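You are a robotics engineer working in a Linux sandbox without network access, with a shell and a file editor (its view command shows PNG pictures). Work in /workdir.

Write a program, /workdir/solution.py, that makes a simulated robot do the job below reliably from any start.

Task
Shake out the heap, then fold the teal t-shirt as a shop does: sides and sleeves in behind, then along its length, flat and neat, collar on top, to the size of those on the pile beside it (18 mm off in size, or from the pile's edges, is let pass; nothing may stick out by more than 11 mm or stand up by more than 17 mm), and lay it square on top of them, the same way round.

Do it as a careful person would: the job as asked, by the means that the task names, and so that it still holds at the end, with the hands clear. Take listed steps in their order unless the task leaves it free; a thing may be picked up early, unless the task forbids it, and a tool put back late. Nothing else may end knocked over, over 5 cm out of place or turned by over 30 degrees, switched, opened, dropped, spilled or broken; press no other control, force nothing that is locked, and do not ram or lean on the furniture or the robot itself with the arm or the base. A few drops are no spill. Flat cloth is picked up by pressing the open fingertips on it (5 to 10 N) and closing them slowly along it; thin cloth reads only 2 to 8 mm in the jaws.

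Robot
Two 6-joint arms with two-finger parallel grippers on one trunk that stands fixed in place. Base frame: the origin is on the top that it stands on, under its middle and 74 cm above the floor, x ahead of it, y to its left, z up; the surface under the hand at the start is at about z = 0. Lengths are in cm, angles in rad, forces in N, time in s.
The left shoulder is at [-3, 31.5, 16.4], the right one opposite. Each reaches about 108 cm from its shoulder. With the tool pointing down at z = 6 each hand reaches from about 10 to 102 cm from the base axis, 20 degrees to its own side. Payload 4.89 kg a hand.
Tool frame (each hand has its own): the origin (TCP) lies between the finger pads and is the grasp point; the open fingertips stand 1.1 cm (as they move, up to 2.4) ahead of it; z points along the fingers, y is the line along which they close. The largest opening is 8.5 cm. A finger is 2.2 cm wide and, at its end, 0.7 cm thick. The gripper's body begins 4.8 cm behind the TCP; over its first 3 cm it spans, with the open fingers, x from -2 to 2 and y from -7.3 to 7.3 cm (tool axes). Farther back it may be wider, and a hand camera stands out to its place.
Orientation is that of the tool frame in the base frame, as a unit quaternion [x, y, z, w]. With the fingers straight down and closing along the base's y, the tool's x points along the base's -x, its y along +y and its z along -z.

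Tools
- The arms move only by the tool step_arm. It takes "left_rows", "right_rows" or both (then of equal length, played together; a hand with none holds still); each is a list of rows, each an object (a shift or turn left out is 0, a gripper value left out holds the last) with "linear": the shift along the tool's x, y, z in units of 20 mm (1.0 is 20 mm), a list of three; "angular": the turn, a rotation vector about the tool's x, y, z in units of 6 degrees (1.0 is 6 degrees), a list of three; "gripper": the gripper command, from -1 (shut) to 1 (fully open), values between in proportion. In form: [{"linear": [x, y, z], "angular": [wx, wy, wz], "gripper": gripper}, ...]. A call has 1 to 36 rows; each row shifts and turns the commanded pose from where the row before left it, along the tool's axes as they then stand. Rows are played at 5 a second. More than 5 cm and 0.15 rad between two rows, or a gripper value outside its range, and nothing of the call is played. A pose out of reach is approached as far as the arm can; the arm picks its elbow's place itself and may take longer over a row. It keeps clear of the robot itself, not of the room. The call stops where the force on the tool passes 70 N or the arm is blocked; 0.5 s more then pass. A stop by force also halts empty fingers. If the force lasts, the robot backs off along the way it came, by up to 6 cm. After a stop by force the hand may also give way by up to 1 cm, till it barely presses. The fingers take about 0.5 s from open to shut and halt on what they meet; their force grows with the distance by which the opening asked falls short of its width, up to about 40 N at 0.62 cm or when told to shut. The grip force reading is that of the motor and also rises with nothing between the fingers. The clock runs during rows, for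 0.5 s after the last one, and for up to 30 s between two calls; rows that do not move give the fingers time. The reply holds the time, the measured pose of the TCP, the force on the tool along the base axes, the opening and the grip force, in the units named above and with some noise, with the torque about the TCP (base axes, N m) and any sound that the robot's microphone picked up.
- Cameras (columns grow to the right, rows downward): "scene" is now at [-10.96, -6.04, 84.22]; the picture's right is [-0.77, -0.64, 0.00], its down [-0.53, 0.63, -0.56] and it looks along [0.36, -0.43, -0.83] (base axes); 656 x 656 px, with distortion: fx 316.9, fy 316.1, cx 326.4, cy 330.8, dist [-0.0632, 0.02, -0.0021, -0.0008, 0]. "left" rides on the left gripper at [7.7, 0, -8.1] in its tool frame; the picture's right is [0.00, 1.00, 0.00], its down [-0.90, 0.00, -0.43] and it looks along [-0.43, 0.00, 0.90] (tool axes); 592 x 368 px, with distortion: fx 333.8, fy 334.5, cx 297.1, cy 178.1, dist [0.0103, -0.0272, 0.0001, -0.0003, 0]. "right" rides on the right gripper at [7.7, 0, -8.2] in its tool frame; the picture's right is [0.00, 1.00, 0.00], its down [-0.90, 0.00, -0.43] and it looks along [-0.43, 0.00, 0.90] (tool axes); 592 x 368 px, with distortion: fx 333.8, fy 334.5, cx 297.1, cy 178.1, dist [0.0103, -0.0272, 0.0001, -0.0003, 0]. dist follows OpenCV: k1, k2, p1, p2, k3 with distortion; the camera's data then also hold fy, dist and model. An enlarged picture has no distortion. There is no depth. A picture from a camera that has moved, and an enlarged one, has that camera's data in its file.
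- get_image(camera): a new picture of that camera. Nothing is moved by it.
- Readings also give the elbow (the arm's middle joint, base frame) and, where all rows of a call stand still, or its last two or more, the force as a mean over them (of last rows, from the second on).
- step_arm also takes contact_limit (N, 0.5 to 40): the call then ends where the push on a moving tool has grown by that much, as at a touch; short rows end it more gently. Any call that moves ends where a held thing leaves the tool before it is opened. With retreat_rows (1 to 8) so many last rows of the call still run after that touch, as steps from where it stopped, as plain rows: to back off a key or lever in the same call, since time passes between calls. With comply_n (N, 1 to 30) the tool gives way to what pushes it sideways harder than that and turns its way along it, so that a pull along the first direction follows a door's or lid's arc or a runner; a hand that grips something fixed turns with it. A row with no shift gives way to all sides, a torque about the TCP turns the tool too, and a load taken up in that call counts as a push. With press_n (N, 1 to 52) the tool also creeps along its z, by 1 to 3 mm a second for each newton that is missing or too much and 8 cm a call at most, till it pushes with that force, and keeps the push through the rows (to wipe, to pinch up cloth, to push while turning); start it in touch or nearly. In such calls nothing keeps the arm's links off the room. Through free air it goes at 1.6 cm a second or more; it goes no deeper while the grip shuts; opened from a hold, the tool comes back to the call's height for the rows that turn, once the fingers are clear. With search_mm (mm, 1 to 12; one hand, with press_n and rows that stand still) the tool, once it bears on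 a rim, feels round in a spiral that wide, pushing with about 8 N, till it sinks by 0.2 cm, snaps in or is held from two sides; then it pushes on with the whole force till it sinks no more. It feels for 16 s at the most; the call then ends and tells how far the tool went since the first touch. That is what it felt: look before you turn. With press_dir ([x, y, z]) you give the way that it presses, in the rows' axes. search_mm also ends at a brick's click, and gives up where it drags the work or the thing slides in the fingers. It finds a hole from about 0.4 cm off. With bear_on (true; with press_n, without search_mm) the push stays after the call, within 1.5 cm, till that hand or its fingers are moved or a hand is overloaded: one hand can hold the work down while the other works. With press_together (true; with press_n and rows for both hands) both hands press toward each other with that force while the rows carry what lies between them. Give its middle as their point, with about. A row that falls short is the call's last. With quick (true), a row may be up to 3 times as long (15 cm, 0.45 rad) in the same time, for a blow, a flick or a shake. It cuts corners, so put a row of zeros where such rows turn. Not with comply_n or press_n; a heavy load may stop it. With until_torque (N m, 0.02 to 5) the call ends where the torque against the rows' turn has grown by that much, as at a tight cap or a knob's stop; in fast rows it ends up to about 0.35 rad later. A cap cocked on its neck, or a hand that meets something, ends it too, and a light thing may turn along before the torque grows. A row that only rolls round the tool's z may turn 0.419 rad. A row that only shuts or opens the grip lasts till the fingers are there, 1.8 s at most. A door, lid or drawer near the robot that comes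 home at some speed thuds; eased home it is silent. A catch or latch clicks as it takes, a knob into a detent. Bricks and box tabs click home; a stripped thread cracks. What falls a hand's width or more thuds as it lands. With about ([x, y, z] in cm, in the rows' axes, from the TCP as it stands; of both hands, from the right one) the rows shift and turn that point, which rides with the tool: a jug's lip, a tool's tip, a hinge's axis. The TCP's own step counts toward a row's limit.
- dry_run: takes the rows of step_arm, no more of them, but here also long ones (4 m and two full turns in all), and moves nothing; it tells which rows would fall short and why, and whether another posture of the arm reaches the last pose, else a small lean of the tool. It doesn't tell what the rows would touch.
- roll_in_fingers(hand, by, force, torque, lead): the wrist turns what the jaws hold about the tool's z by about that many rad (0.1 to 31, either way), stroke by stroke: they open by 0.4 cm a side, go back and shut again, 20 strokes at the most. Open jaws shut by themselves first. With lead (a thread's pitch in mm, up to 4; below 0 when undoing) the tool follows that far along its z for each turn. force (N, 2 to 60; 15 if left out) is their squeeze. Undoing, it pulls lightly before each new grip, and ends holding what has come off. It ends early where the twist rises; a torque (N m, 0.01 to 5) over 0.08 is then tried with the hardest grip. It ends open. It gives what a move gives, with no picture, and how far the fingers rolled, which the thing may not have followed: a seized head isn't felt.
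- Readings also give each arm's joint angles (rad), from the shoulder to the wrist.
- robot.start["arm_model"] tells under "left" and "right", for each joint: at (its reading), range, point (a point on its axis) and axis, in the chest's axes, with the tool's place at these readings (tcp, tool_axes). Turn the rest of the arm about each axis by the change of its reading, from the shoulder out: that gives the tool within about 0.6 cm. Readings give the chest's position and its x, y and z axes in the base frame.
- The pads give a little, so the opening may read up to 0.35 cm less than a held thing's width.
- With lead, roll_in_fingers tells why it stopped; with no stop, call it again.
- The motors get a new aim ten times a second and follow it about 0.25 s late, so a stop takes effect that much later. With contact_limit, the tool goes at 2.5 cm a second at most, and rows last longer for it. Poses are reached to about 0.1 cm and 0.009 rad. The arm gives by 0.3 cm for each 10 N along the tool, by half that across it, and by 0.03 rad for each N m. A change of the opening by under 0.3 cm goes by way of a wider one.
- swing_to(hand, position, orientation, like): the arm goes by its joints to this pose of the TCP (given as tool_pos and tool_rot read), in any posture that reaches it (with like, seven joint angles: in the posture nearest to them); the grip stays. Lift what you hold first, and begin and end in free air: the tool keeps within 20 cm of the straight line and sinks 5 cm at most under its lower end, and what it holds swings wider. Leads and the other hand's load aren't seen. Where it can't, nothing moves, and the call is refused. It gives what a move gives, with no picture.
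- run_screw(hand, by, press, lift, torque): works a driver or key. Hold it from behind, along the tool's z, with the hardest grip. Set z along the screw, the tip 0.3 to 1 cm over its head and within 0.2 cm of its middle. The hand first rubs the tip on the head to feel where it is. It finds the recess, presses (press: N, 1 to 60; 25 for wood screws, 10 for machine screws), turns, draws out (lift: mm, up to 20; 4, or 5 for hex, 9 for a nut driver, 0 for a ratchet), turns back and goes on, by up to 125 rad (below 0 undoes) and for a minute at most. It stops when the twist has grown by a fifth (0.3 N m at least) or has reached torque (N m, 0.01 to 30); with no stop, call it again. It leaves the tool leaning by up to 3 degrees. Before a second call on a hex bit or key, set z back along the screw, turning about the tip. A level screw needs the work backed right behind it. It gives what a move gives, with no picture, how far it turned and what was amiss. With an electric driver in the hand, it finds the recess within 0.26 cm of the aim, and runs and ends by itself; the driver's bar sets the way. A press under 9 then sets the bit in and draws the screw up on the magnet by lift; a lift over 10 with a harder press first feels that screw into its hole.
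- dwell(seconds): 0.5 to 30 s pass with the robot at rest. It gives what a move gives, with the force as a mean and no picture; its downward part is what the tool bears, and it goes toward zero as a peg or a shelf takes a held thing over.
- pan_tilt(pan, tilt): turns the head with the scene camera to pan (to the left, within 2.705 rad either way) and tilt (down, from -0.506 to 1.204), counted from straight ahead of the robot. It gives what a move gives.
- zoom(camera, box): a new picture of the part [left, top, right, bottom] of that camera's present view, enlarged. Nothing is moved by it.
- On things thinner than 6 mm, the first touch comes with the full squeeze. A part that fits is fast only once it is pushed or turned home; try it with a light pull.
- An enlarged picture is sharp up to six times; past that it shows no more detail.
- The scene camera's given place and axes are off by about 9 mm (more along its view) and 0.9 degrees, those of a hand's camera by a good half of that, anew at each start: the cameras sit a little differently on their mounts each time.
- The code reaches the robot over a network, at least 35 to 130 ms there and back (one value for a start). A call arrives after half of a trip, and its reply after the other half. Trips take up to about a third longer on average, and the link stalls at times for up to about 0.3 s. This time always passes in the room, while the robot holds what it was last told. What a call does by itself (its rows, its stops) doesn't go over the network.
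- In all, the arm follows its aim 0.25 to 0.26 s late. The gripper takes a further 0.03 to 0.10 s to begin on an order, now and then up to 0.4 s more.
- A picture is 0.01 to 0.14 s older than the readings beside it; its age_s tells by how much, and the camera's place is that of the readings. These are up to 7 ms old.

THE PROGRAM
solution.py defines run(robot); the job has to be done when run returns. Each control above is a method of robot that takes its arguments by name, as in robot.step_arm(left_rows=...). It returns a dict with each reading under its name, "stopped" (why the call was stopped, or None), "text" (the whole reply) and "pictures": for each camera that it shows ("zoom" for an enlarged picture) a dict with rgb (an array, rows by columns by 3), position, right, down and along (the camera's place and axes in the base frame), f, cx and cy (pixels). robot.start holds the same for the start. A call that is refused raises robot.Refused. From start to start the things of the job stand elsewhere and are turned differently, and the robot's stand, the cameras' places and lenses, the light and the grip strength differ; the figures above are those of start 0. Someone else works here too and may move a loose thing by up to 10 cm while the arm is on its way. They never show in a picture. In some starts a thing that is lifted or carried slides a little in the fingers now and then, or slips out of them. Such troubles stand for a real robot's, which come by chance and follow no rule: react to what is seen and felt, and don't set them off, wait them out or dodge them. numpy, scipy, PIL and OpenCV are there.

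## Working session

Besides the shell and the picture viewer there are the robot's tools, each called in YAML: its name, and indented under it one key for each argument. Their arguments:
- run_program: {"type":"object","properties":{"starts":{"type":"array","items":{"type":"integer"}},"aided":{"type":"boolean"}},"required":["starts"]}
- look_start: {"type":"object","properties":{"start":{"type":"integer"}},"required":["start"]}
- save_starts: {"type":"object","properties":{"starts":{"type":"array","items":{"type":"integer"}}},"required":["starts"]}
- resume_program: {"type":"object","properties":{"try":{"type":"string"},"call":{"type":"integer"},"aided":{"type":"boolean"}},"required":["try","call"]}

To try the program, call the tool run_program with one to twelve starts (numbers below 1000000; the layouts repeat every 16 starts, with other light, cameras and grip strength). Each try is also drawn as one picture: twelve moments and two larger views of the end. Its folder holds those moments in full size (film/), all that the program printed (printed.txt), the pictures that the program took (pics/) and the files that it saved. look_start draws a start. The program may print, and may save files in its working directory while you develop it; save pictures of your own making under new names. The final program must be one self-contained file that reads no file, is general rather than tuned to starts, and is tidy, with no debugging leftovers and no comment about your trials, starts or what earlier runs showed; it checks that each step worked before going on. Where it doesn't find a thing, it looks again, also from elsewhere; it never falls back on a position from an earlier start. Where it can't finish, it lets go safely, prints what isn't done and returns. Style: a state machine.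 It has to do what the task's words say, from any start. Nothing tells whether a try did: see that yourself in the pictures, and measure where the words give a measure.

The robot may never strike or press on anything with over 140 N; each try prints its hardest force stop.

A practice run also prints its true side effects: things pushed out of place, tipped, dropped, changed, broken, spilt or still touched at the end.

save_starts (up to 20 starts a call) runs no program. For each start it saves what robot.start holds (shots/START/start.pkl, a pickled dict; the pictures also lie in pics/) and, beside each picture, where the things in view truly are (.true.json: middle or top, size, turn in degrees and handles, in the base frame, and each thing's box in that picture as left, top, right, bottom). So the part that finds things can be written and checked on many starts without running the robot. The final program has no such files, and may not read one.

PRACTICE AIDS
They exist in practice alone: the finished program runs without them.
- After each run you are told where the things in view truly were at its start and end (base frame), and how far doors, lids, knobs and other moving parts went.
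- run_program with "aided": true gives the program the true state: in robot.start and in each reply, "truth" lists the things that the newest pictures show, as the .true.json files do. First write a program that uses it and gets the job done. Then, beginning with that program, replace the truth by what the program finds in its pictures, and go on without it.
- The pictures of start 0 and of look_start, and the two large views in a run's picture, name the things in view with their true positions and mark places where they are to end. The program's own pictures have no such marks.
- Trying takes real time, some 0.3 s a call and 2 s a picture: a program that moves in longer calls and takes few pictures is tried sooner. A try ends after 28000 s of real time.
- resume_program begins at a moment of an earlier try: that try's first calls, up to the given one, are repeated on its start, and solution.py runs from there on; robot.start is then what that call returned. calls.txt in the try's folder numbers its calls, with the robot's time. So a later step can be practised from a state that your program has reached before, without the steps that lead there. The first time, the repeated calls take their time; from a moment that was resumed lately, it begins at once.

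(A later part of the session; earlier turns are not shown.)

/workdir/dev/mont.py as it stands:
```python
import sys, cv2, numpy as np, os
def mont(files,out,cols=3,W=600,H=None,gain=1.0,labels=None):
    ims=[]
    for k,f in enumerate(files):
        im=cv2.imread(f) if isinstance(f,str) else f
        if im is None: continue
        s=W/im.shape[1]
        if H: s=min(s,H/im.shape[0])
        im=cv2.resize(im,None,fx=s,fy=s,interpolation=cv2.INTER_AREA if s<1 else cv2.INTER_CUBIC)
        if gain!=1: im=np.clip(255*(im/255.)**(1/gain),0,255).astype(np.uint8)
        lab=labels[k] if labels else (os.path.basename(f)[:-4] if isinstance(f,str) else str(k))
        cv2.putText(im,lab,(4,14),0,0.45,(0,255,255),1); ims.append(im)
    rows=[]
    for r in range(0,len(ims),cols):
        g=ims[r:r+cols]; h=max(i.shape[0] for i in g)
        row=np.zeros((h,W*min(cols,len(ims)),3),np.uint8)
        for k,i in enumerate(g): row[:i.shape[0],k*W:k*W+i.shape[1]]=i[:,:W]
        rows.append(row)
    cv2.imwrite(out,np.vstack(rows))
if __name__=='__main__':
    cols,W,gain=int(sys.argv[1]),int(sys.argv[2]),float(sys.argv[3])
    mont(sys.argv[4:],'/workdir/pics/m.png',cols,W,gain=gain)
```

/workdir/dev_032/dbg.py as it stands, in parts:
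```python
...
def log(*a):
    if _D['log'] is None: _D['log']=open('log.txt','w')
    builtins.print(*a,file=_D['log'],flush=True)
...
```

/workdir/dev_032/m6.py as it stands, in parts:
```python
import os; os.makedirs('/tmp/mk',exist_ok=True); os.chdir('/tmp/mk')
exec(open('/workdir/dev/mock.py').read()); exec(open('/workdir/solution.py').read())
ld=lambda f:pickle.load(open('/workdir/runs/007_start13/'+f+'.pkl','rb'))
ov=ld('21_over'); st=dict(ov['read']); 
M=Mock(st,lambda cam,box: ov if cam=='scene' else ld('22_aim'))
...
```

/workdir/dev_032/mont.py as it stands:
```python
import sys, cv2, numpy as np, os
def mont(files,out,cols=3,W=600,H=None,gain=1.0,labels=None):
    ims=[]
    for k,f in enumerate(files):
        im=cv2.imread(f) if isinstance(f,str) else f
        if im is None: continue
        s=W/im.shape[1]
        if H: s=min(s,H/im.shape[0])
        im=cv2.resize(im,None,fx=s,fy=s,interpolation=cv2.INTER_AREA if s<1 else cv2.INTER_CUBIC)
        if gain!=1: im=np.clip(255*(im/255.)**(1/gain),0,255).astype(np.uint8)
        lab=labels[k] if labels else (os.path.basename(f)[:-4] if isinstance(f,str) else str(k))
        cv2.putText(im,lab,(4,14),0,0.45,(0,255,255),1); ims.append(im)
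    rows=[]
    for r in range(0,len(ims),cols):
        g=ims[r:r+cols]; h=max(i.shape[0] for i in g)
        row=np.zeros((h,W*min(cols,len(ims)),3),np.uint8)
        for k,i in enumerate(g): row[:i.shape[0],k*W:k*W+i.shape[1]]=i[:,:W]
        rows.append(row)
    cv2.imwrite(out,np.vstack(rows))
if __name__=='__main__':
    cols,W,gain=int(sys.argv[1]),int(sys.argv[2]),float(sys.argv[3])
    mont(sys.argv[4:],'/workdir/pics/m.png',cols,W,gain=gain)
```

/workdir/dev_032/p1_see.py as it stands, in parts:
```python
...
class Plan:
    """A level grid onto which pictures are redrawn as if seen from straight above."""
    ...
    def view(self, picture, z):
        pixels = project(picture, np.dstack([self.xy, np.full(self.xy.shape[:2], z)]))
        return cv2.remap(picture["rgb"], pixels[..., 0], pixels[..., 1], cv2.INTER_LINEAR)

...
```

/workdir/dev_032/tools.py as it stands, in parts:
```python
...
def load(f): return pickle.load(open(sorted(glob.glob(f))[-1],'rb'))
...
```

View /workdir/pics/m.png

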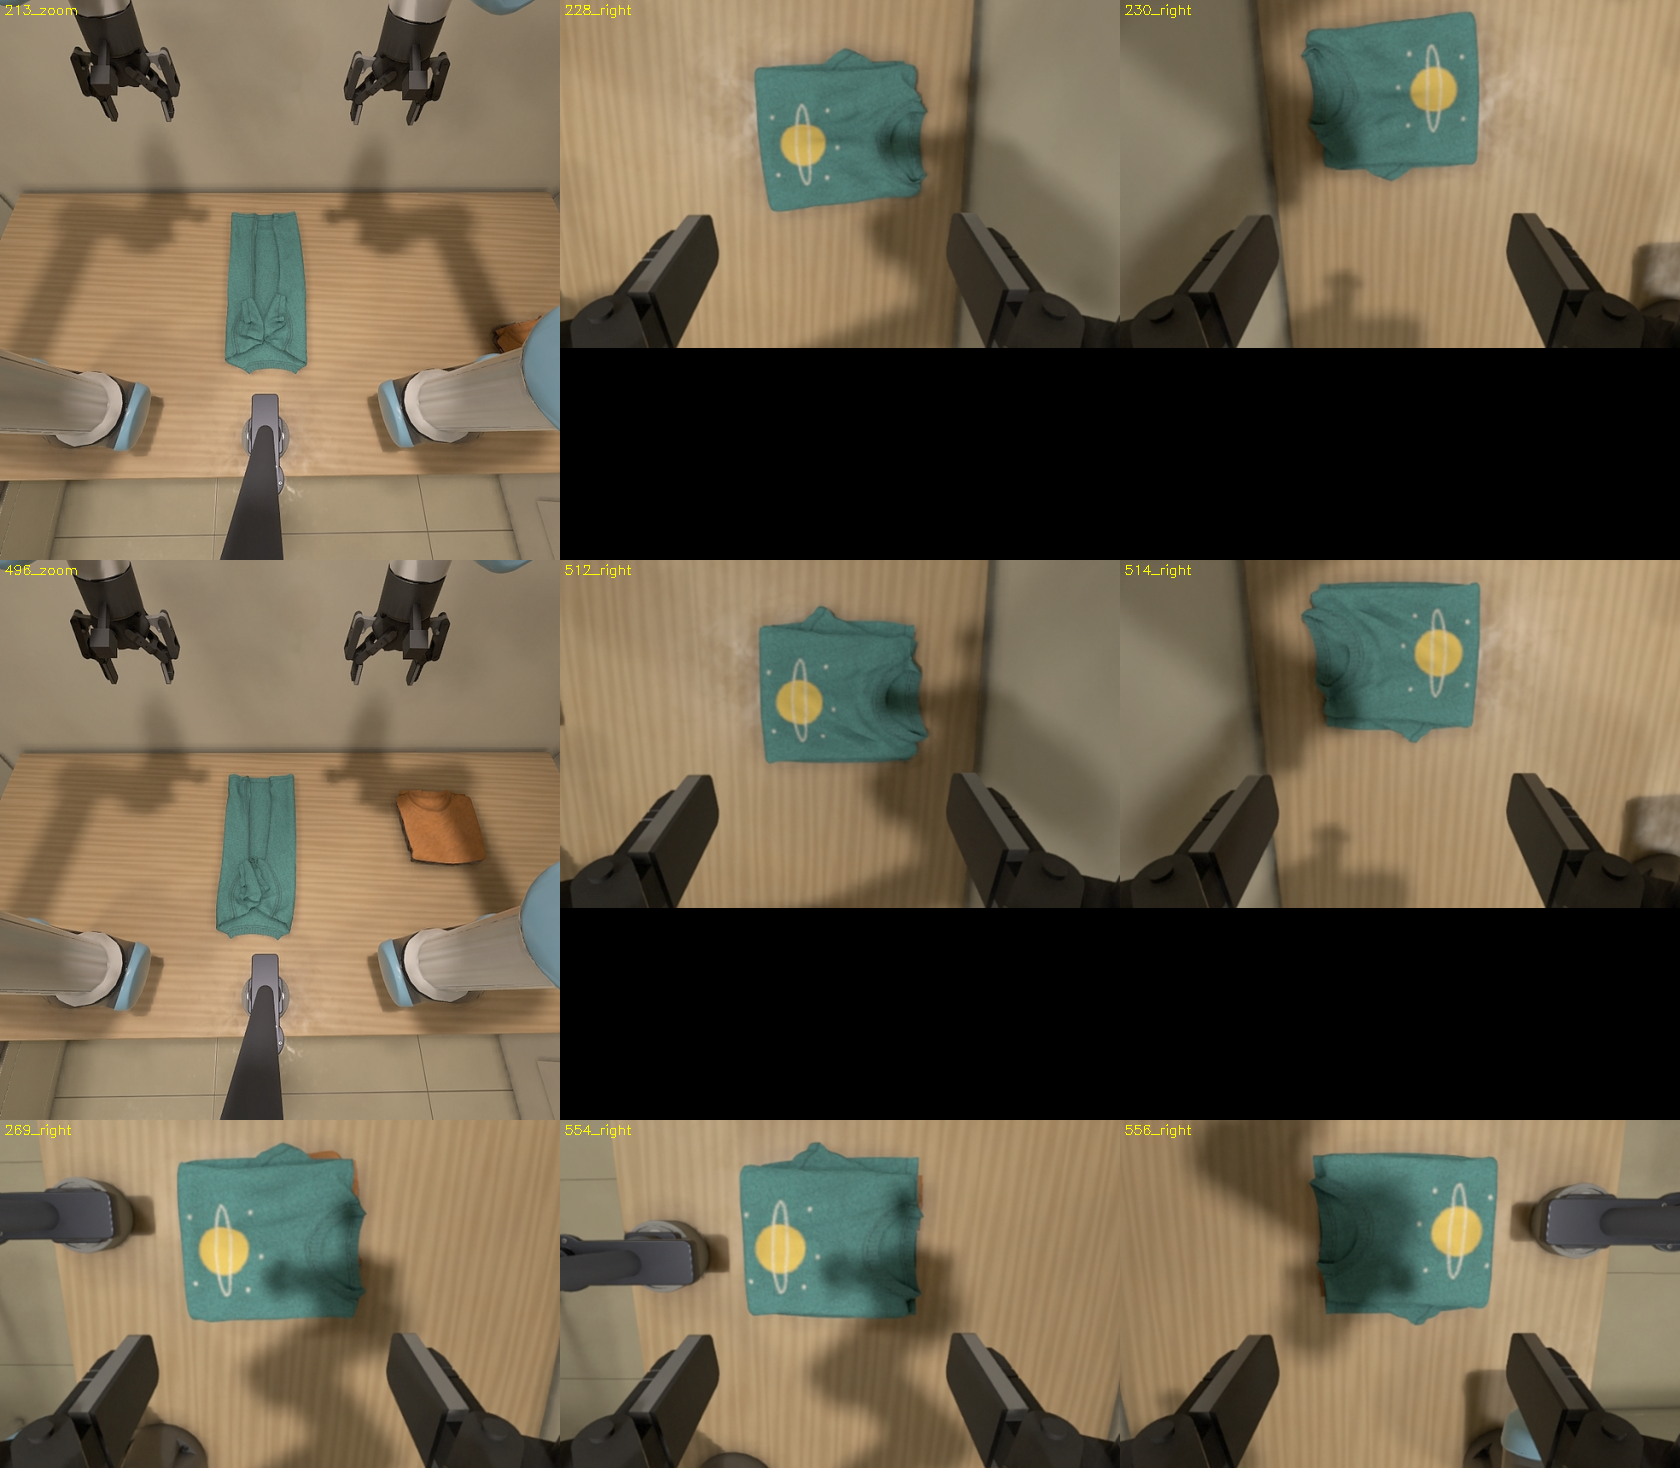

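```bash
cd /workdir && ls runs | grep -v '^00\|^01' | tr '\n' ' '; echo; ls runs/037_start199/*.jpg | sed -n 42,62p | xargs -n1 basename | tr '\n' ' '; python3 dev/t20.py 030 031 032 033 034 | tail -50; cat dev/dbg.py
```

```text
020_start16 020_start19 020_start21 020_start22 020_start26 020_start28 021_start32 021_start33 021_start34 021_start35 021_start36 021_start39 021_start40 021_start41 021_start42 021_start43 021_start45 021_start46 022_start39 023_start48 023_start49 023_start50 023_start51 023_start52 023_start53 023_start54 023_start55 023_start56 023_start57 023_start58 023_start59 024_start106 024_start122 024_start138 024_start58 024_start74 024_start75 024_start90 024_start91 025_start122 025_start138 025_start58 025_start74 025_start75 025_start91 026_start122 026_start138 026_start48 026_start53 026_start58 026_start74 026_start75 026_start91 027_start122 027_start138 027_start48 027_start53 027_start58 027_start74 027_start75 027_start91 028_start122 028_start138 028_start48 028_start53 028_start58 028_start74 028_start75 028_start91 029_start122 029_start49 029_start50 029_start53 029_start55 029_start58 029_start60 029_start63 029_start69 029_start75 029_start85 029_start91 030_start154 030_start155 030_start60 030_start61 030_start62 030_start63 030_start64 030_start65 030_start66 030_start67 030_start68 030_start71 031_start107 031_start170 031_start171 031_start76 031_start77 031_start78 031_start79 031_start80 031_start81 031_start82 031_start83 031_start84 032_start186 032_start187 032_start86 032_start87 032_start88 032_start89 032_start92 032_start93 032_start94 032_start96 032_start97 032_start99 033_start87 034_start87 035_start87 036_start87 037_start196 037_start199 037_start202 037_start203 
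042_aim_l.jpg 043_aim_r.jpg 044_spread_s.jpg 045_inspect_s.jpg 046_aim_r.jpg 047_aim_l.jpg 048_overview_s.jpg 049_overview_s.jpg 050_aim_l.jpg 051_aim_r.jpg 052_overview_s.jpg 053_overview_s.jpg 054_aim_l.jpg 055_aim_r.jpg 056_aim_l.jpg 057_aim_r.jpg 058_overview_s.jpg 059_above_r.jpg 060_above_r.jpg 061_above_r.jpg 062_above_r.jpg 030_60   pile 21.4 x 24.2 strip 20.9 x 46.9 b0.4 piece 21.2 x 24.9 b0.3 top nan x nan bnan dW -0.2  nan dL  0.7  nan 
030_60   pile 21.1 x 24.1 strip 20.9 x 46.9 b0.4 piece 21.2 x 25.0 b0.3 top 22.8 x 25.6 b0.6 dW  0.1  1.7 dL  0.9  1.5 1.7 off in size, 2.6 from the edges
030_61   pile 21.3 x 23.7 strip 21.2 x 48.9 b0.3 piece 21.0 x 25.0 b0.3 top nan x nan bnan dW -0.3  nan dL  1.3  nan 
030_61   pile 20.9 x 23.8 strip 21.2 x 48.9 b0.3 piece 21.0 x 25.0 b0.3 top 22.5 x 25.0 b0.8 dW  0.1  1.6 dL  1.2  1.2 1.6 off in size, 1.8 from the edges
030_62   pile 21.2 x 23.8 strip 20.2 x 48.7 b0.6 piece 20.9 x 26.4 b0.3 top nan x nan bnan dW -0.3  nan dL  2.6  nan 
030_62   pile 21.0 x 24.0 strip 20.2 x 48.7 b0.6 piece 21.0 x 26.3 b0.3 top 22.3 x 25.1 b0.7 dW  0.0  1.3 dL  2.3  1.1 1.4 off in size, 2.1 from the edges
030_64   pile 21.2 x 24.0 strip 19.7 x 49.2 b0.2 piece 19.9 x 26.1 b0.6 top nan x nan bnan dW -1.3  nan dL  2.1  nan 
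030_64   pile 21.1 x 24.1 strip 19.7 x 49.2 b0.2 piece 19.8 x 26.0 b0.6 top 21.2 x 24.8 b0.6 dW -1.3  0.1 dL  1.9  0.7 0.7 off in size, 1.2 from the edges
030_66   pile 21.4 x 24.0 strip 20.4 x 49.3 b0.6 piece 19.7 x 26.2 b0.5 top nan x nan bnan dW -1.7  nan dL  2.2  nan 
030_66   pile 21.1 x 24.1 strip 20.4 x 49.3 b0.6 piece 19.7 x 26.3 b0.4 top 21.8 x 25.4 b0.6 dW -1.4  0.7 dL  2.2  1.3 1.3 off in size, 1.1 from the edges
030_67   pile 20.9 x 23.7 strip 20.0 x 49.1 b0.4 piece 20.4 x 26.2 b0.2 top nan x nan bnan dW -0.5  nan dL  2.5  nan 
030_67   pile 20.7 x 23.6 strip 20.0 x 49.1 b0.4 piece 20.4 x 26.2 b0.2 top 21.1 x 24.4 b0.6 dW -0.3  0.4 dL  2.6  0.8 0.8 off in size, 1.5 from the edges
030_68   pile 21.5 x 24.3 strip 19.9 x 48.1 b0.2 piece 20.9 x 28.0 b0.4 top nan x nan bnan dW -0.6  nan dL  3.7  nan 
030_71   pile 20.9 x 23.5 strip 19.6 x 48.0 b0.4 piece 20.5 x 25.1 b0.3 top nan x nan bnan dW -0.4  nan dL  1.6  nan 
030_71   pile 20.7 x 23.7 strip 19.6 x 48.0 b0.4 piece 20.4 x 25.1 b0.3 top 21.7 x 24.9 b1.0 dW -0.3  1.0 dL  1.4  1.2 1.2 off in size, 1.5 from the edges
031_171  pile 21.2 x 24.1 strip 19.7 x 48.9 b0.4 piece 20.6 x 24.0 b0.5 top 21.2 x 25.2 b0.3 dW -0.6  0.0 dL -0.1  1.1 2.0 from the edges
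031_76   pile 22.3 x 25.3 strip 21.4 x 50.4 b0.1 piece 23.0 x 25.8 b0.5 top nan x nan bnan dW  0.7  nan dL  0.5  nan 
031_76   pile 22.3 x 25.2 strip 21.4 x 50.4 b0.1 piece 23.0 x 25.9 b0.5 top 24.0 x 25.5 b0.6 dW  0.7  1.7 dL  0.7  0.3 1.9 from the edges
031_77   pile 21.3 x 23.9 strip 20.0 x 48.8 b0.2 piece 20.7 x 23.6 b0.5 top 21.2 x 24.2 b0.2 dW -0.6 -0.1 dL -0.3  0.3 0.7 from the edges
031_78   pile 21.6 x 24.1 strip 20.8 x 47.5 b0.4 piece 21.9 x 23.8 b0.2 top nan x nan bnan dW  0.3  nan dL -0.3  nan 
031_78   pile 21.6 x 24.2 strip 20.8 x 47.5 b0.4 piece 21.9 x 23.7 b0.2 top 22.1 x 24.5 b0.2 dW  0.3  0.5 dL -0.5  0.3 1.1 from the edges
031_79   pile 21.1 x 23.8 strip 20.0 x 48.5 b0.5 piece 21.2 x 23.7 b0.2 top 21.4 x 25.3 b0.5 dW  0.1  0.3 dL -0.1  1.5 2.3 from the edges
031_80   pile 21.4 x 24.2 strip 20.5 x 49.0 b0.4 piece 22.4 x 24.4 b0.5 top nan x nan bnan dW  1.0  nan dL  0.2  nan 
031_80   pile 21.4 x 24.2 strip 20.5 x 49.0 b0.4 piece 22.4 x 24.4 b0.4 top 23.2 x 24.4 b0.3 dW  1.0  1.8 dL  0.2  0.2 1.7 from the edges
031_81   pile 21.9 x 24.5 strip 21.8 x 49.7 b0.3 piece 23.4 x 25.0 b0.3 top nan x nan bnan dW  1.5  nan dL  0.5  nan 
031_81   pile 21.9 x 24.5 strip 21.8 x 49.7 b0.3 piece 23.4 x 25.0 b0.3 top 23.5 x 24.7 b0.3 dW  1.5  1.6 dL  0.5  0.2 2.1 from the edges
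031_82   pile 21.1 x 23.7 strip 20.3 x 48.5 b0.3 piece 19.8 x 23.6 b0.8 top 20.6 x 24.3 b0.3 dW -1.3 -0.5 dL -0.1  0.6 0.7 from the edges
031_83   pile 20.9 x 23.7 strip 20.1 x 48.3 b0.2 piece 20.5 x 23.4 b0.2 top 20.6 x 24.8 b0.1 dW -0.4 -0.3 dL -0.3  1.1 2.0 from the edges
031_84   pile 21.2 x 24.0 strip 20.0 x 48.2 b0.2 piece 20.5 x 23.5 b0.2 top nan x nan bnan dW -0.7  nan dL -0.5  nan 
031_84   pile 21.2 x 24.0 strip 20.0 x 48.2 b0.2 piece 20.5 x 23.6 b0.2 top 21.3 x 24.2 b0.2 dW -0.7  0.1 dL -0.4  0.2 1.1 from the edges
032_186  pile 21.1 x 23.9 strip 19.7 x 49.5 b0.3 piece 20.2 x 23.6 b1.2 top 20.8 x 23.7 b1.1 dW -0.9 -0.3 dL -0.3 -0.2 2.5  0.8
032_187  pile 20.7 x 23.4 strip 19.8 x 48.5 b0.9 piece 21.5 x 23.0 b0.6 top 21.7 x 24.1 b0.8 dW  0.8  1.0 dL -0.4  0.7 1.8  0.2
032_86   pile 21.2 x 23.9 strip 19.5 x 49.0 b0.5 piece 20.7 x 24.9 b1.0 top 20.9 x 24.5 b1.0 dW -0.5 -0.3 dL  1.0  0.6 1.5  0.6
032_87   pile 21.5 x 24.1 strip 19.7 x 48.7 b0.5 piece 21.0 x 24.2 b0.6 top 21.6 x 24.8 b0.3 dW -0.5  0.1 dL  0.1  0.7 0.7  0.5
032_88   pile 21.1 x 24.0 strip 20.1 x 49.5 b0.2 piece 20.4 x 24.4 b0.4 top 21.2 x 24.5 b0.2 dW -0.7  0.1 dL  0.4  0.5 1.8  0.9
032_89   pile 21.4 x 24.1 strip 19.2 x 47.9 b0.7 piece 20.9 x 23.6 b0.7 top 22.3 x 24.9 b0.2 dW -0.5  0.9 dL -0.5  0.8 1.7  0.9
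032_92   pile 21.1 x 23.8 strip 19.2 x 48.6 b0.3 piece 19.9 x 23.9 b0.5 top 20.4 x 24.3 b0.3 dW -1.2 -0.7 dL  0.1  0.5 0.4  0.9
032_93   pile 21.7 x 24.3 strip 20.1 x 49.2 b0.2 piece 21.1 x 24.7 b0.4 top 21.5 x 24.8 b0.3 dW -0.6 -0.2 dL  0.4  0.5 0.6  1.1
032_94   pile 21.4 x 24.0 strip 19.8 x 49.6 b0.2 piece 20.2 x 23.3 b0.4 top 20.9 x 24.1 b0.2 dW -1.2 -0.5 dL -0.7  0.1 0.8  1.4
032_97   pile 21.8 x 24.5 strip 20.1 x 48.4 b0.3 piece 21.2 x 25.4 b0.6 top 21.9 x 24.8 b0.3 dW -0.6  0.1 dL  0.9  0.3 1.4  0.9
032_99   pile 21.0 x 23.8 strip 19.0 x 48.8 b0.5 piece 19.5 x 23.5 b0.2 top 20.0 x 23.7 b0.1 dW -1.5 -1.0 dL -0.3 -0.1 1.2  1.0
[21.29 24.04 20.22 48.75 -0.32  0.4   0.73  0.64] [0.37 0.37 0.67 0.77 0.78 0.79 1.09 0.46]
[[ 0.3   0.3   0.66 -0.    1.    0.79  0.    0.08]
 [ 0.18  0.36  0.69 -0.06  0.79  1.    0.36  0.34]
 [-0.21  0.06  0.2   0.16  0.    0.36  1.    0.44]
 [-0.44 -0.27  0.08 -0.4   0.08  0.34  0.44  1.  ]]


# ---- development aids
import time, pickle, sys, builtins
np.set_printoptions(precision=2, suppress=True, linewidth=200)
_D=dict(log=None,n=0,t0=time.time(),calls=0)
def log(*a):
    if _D['log'] is None: _D['log']=open('log.txt','w')
    builtins.print(*a,file=_D['log'],flush=True)
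def print(*a): builtins.print(*a); log('>>',*a)
def note(*a): log('  -',*[('%.2f'%x if isinstance(x,(float,np.floating)) else x) for x in a])
_call=Arms.call
def _logged(s,name,**k):
    o=_call(s,name,**k); _D['calls']+=1
    fr=sys._getframe(1); names=[]
    while fr and len(names)<2:
        if fr.f_code.co_name not in('go','picture','<lambda>','<dictcomp>','<listcomp>','snap','_pic'): names.append(fr.f_code.co_name)
        fr=fr.f_back
    tag='<'.join(names); f=lambda v:' '.join('%.1f'%x for x in v); r=s.reading; _D['tag']=names[0]; _D['truth']=o.get('truth')
    if name not in('get_image','zoom'):
        log('#%d'%_D['calls'],tag,'t',r['time_s'],'r%.0f'%(time.time()-_D['t0']),*[f"| {f(s.measured(h)[:3])} F {f(r[h+'_force'])} o{r[h+'_opening']} g{r[h+'_grip_force']:.0f}" for h in HANDS if name!='step_arm' or h+'_rows' in k])
        for l in o['text'].split('\n'):
            if not l.startswith(('left_','right_','chest','head','time','left joints allow','right joints allow')) and l.strip(): log('    !',l[:220])
    return o
Arms.call=_logged
_picture=Arms.picture
def _pic(s,camera,box=None):
    p=_picture(s,camera,box); _D['n']+=1; nm='%03d_%s_%s'%(_D['n'],_D.pop('name',_D['tag']).replace('picture_from_',''),camera[0])
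    cv2.imwrite(nm+'.jpg',p['rgb'][...,::-1]); pickle.dump({**p,'truth':_D['truth'],'call':_D['calls'],'read':{a:v for a,v in s.reading.items() if a not in('pictures','arm_model')}},open(nm+'.pkl','wb'))
    log('   pic',nm,'#%d'%_D['calls']); return p
Arms.picture=_pic
def snap(arms,name,camera,box=None):
    _D['name']=name; return arms.picture(camera,box)
_jrun=Job.run
def _run(s):
    _D['job']=s; return _jrun(s)
Job.run=_run
_insp=Job.inspect
def inspect(s):
    return s.give_up if s.worker.reading['time_s']>_D.get('cap',300) else _insp(s)
Job.inspect=inspect
MOST_VISITS['recover']=8
def tlog(tag):
    for t in _D.get('truth') or []: log('  T',tag,t['name'][:12],*[str(t[k]).replace(' ','') for k in t if k not in('name','box')])
_hold=Worker.check_hold
def _h(s):
    f=sys._getframe(1)
    if 'stack' in (f.f_code.co_name,f.f_back.f_code.co_name): snap(s,'stack_'+f.f_code.co_name,'scene',HANG_VIEW if f.f_code.co_name=='stack' else OVERVIEW)
    return _hold(s)
Worker.check_hold=_h
_meas=Job.measure
def _m(s,*a):
    r=_meas(s,*a); tlog('measure'); return r
Job.measure=_m
```

```bash
cd /workdir && cat > dev/t21.py <<'E'
import re,sys,glob,pickle,numpy as np,cv2
sys.path.insert(0,'dev'); sys.path.insert(0,'.')
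from mont import mont
src=open('dev/p0_head.py').read()+open('dev/p1_see.py').read(); exec(src)
ims=[];labs=[]
for d in sorted(sum((glob.glob('runs/%s_*'%r) for r in sys.argv[1:]),[])):
    L=open(d+'/log.txt').read().split('\n')
    for i,l in enumerate(L):
        if 'folded shirt:' in l:
            pics=[x.split()[1] for x in L[:i] if x.startswith('   pic')]
            ov=[p for p in pics if 'overview' in p]
            ab=pics[-2]
            st=re.search(r'at \(([-\d.]+), ([-\d.]+)\)',[x for x in L[:i] if 'strip:' in x][-1]); c=np.array(list(map(float,st.groups())))
            pc=np.array(list(map(float,re.search(r'at \(([-\d.]+), ([-\d.]+)\)',l).groups())))
            t=[]
            for nm,cc,z in((ov[-4],c-(8,0),0.8),(ov[-2],c-(8,0),0.8),(ab,pc,1)):
                p=pickle.load(open(d+'/'+nm+'.pkl','rb'))
                v=Plan(cc-(18,15),cc+(18,15),0.15).view(p,z)[::-1,::-1,::-1]
                v=v[:240,:200].astype(float); m=np.median(v[100:140,80:120]); t.append(np.clip((v/m)**1.6*120,0,255).astype(np.uint8))
            ims.append(np.hstack(t)); labs.append(d[5:]+' '+l[-9:])
mont(ims,'pics/m.png',3,600,labels=labs)
E
python3 dev/t21.py 032 037
```

```text
Traceback (most recent call last):
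  File "/workdir/dev/t21.py", line 17, in <module>
    p=pickle.load(open(d+'/'+nm+'.pkl','rb'))
                  ~~~~^^^^^^^^^^^^^^^^^^^^^^
FileNotFoundError: [Errno 2] No such file or directory: 'runs/032_start186/037_overview_s.pkl'
```

View /workdir/pics/m.png

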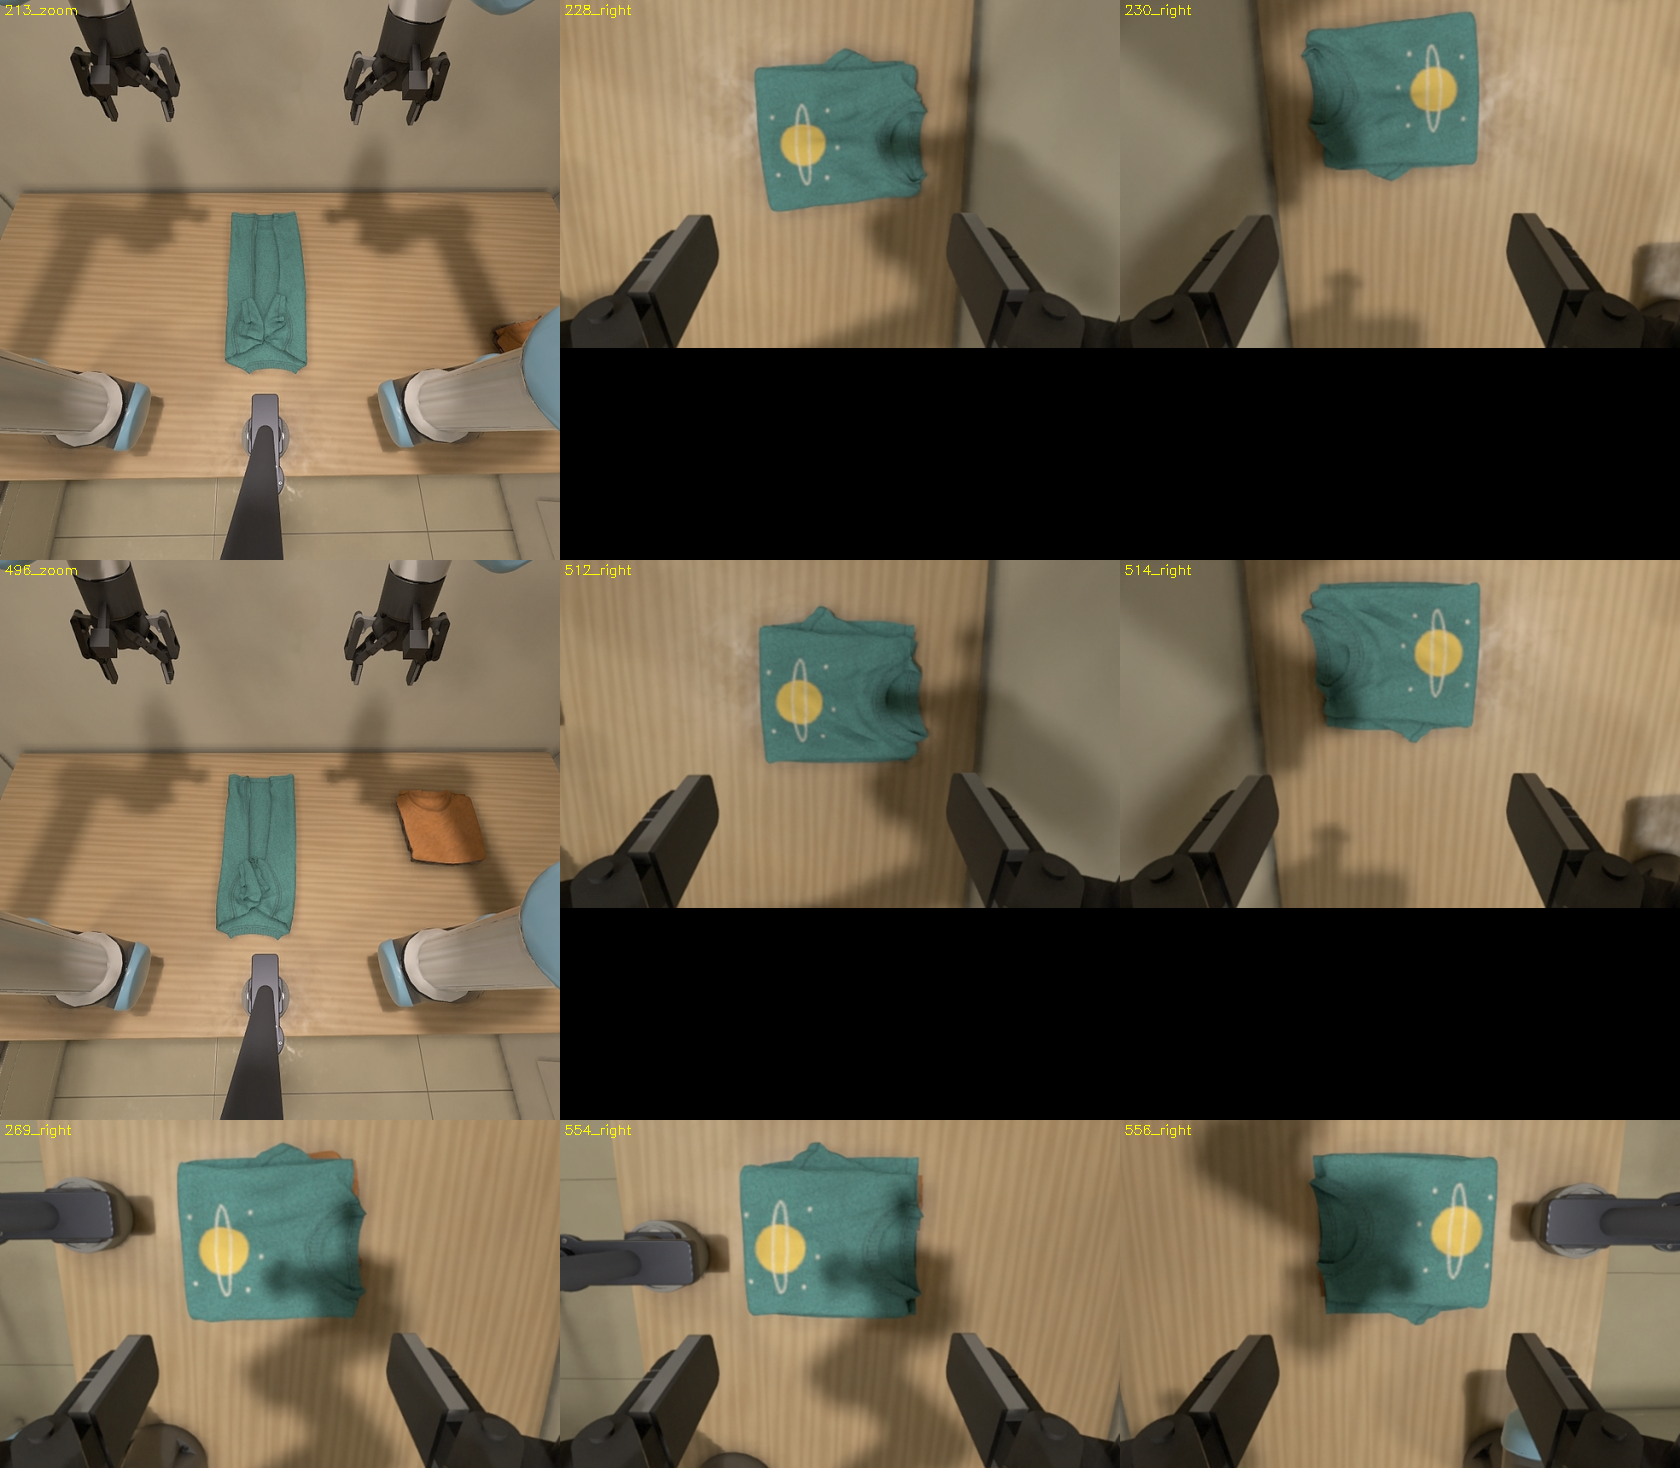

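```bash
cd /workdir && ls runs/032_start186 | tr '\n' ' ' | cut -c1-1500; echo; ls runs/032_start186/pics | wc -l; grep -n '   pic' runs/032_start186/log.txt | sed -n 30,50p
```

```text
001_survey_l.jpg 001_survey_l.pkl 002_survey_r.jpg 002_survey_r.pkl 003_views_s.jpg 004_side_view_r.jpg 004_side_view_r.pkl 005_above_r.jpg 005_above_r.pkl 006_above_r.jpg 006_above_r.pkl 007_above_r.jpg 007_above_r.pkl 008_views_s.jpg 009_above_l.jpg 009_above_l.pkl 010_aim_l.jpg 010_aim_l.pkl 011_overview_s.jpg 012_aim_r.jpg 012_aim_r.pkl 013_overview_s.jpg 014_aim_l.jpg 014_aim_l.pkl 015_spread_s.jpg 016_inspect_s.jpg 017_aim_r.jpg 017_aim_r.pkl 018_overview_s.jpg 019_aim_l.jpg 019_aim_l.pkl 020_spread_s.jpg 021_inspect_s.jpg 021_inspect_s.pkl 022_aim_l.jpg 022_aim_l.pkl 023_aim_r.jpg 023_aim_r.pkl 024_spread_s.jpg 025_overview_s.jpg 025_overview_s.pkl 026_aim_l.jpg 026_aim_l.pkl 027_aim_r.jpg 027_aim_r.pkl 028_spread_s.jpg 029_inspect_s.jpg 030_aim_r.jpg 030_aim_r.pkl 031_aim_l.jpg 031_aim_l.pkl 032_overview_s.jpg 033_overview_s.jpg 033_overview_s.pkl 034_aim_l.jpg 034_aim_l.pkl 035_aim_r.jpg 035_aim_r.pkl 036_overview_s.jpg 036_overview_s.pkl 037_overview_s.jpg 038_aim_l.jpg 038_aim_l.pkl 039_aim_r.jpg 039_aim_r.pkl 040_aim_l.jpg 040_aim_l.pkl 041_aim_r.jpg 041_aim_r.pkl 042_overview_s.jpg 042_overview_s.pkl 043_above_r.jpg 043_above_r.pkl 044_above_r.jpg 044_above_r.pkl 045_above_r.jpg 045_above_r.pkl 046_above_r.jpg 046_above_r.pkl 047_above_r.jpg 047_above_r.pkl 048_overview_s.jpg 049_aim_l.jpg 049_aim_l.pkl 050_aim_r.jpg 050_aim_r.pkl 051_stack_pinch_s.jpg 052_stack_stack_s.jpg 053_stack_release_s.jpg 054_above_r.jpg 054_above_r.pkl 055_above_r.jpg 055_above_r.pkl 05

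0
158:   pic 030_aim_r #107
160:   pic 031_aim_l #108
165:   pic 032_overview_s #112
171:   pic 033_overview_s #116
175:   pic 034_aim_l #118
177:   pic 035_aim_r #119
182:   pic 036_overview_s #123
188:   pic 037_overview_s #127
192:   pic 038_aim_l #129
194:   pic 039_aim_r #130
197:   pic 040_aim_l #132
199:   pic 041_aim_r #133
208:   pic 042_overview_s #140
210:   pic 043_above_r #142
212:   pic 044_above_r #144
217:   pic 045_above_r #146
227:   pic 046_above_r #154
229:   pic 047_above_r #156
237:   pic 048_overview_s #158
239:   pic 049_aim_l #160
241:   pic 050_aim_r #161ls: cannot access 'runs/032_start186/pics': No such file or directory
```

```bash
cd /workdir && python3 - <<'E'
s=open('dev/t21.py').read()
s=s.replace("p=pickle.load(open(d+'/'+nm+'.pkl','rb'))","""import os
                if os.path.exists(d+'/'+nm+'.pkl'): p=pickle.load(open(d+'/'+nm+'.pkl','rb'))
                elif 'overview' in nm and os.path.exists(d+'/'+nm+'.jpg'): p=pickle.load(open(glob.glob(d+'/*overview*.pkl')[0],'rb')); p['rgb']=cv2.imread(d+'/'+nm+'.jpg')[...,::-1].copy()
                else: t.append(np.zeros((240,200,3),np.uint8)); continue""").replace("np.median(v[100:140,80:120])","np.median(v[60:180,70:130,1])")
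open('dev/t21.py','w').write(s)
E
python3 dev/t21.py 032 037
```

```text
(no output)
```

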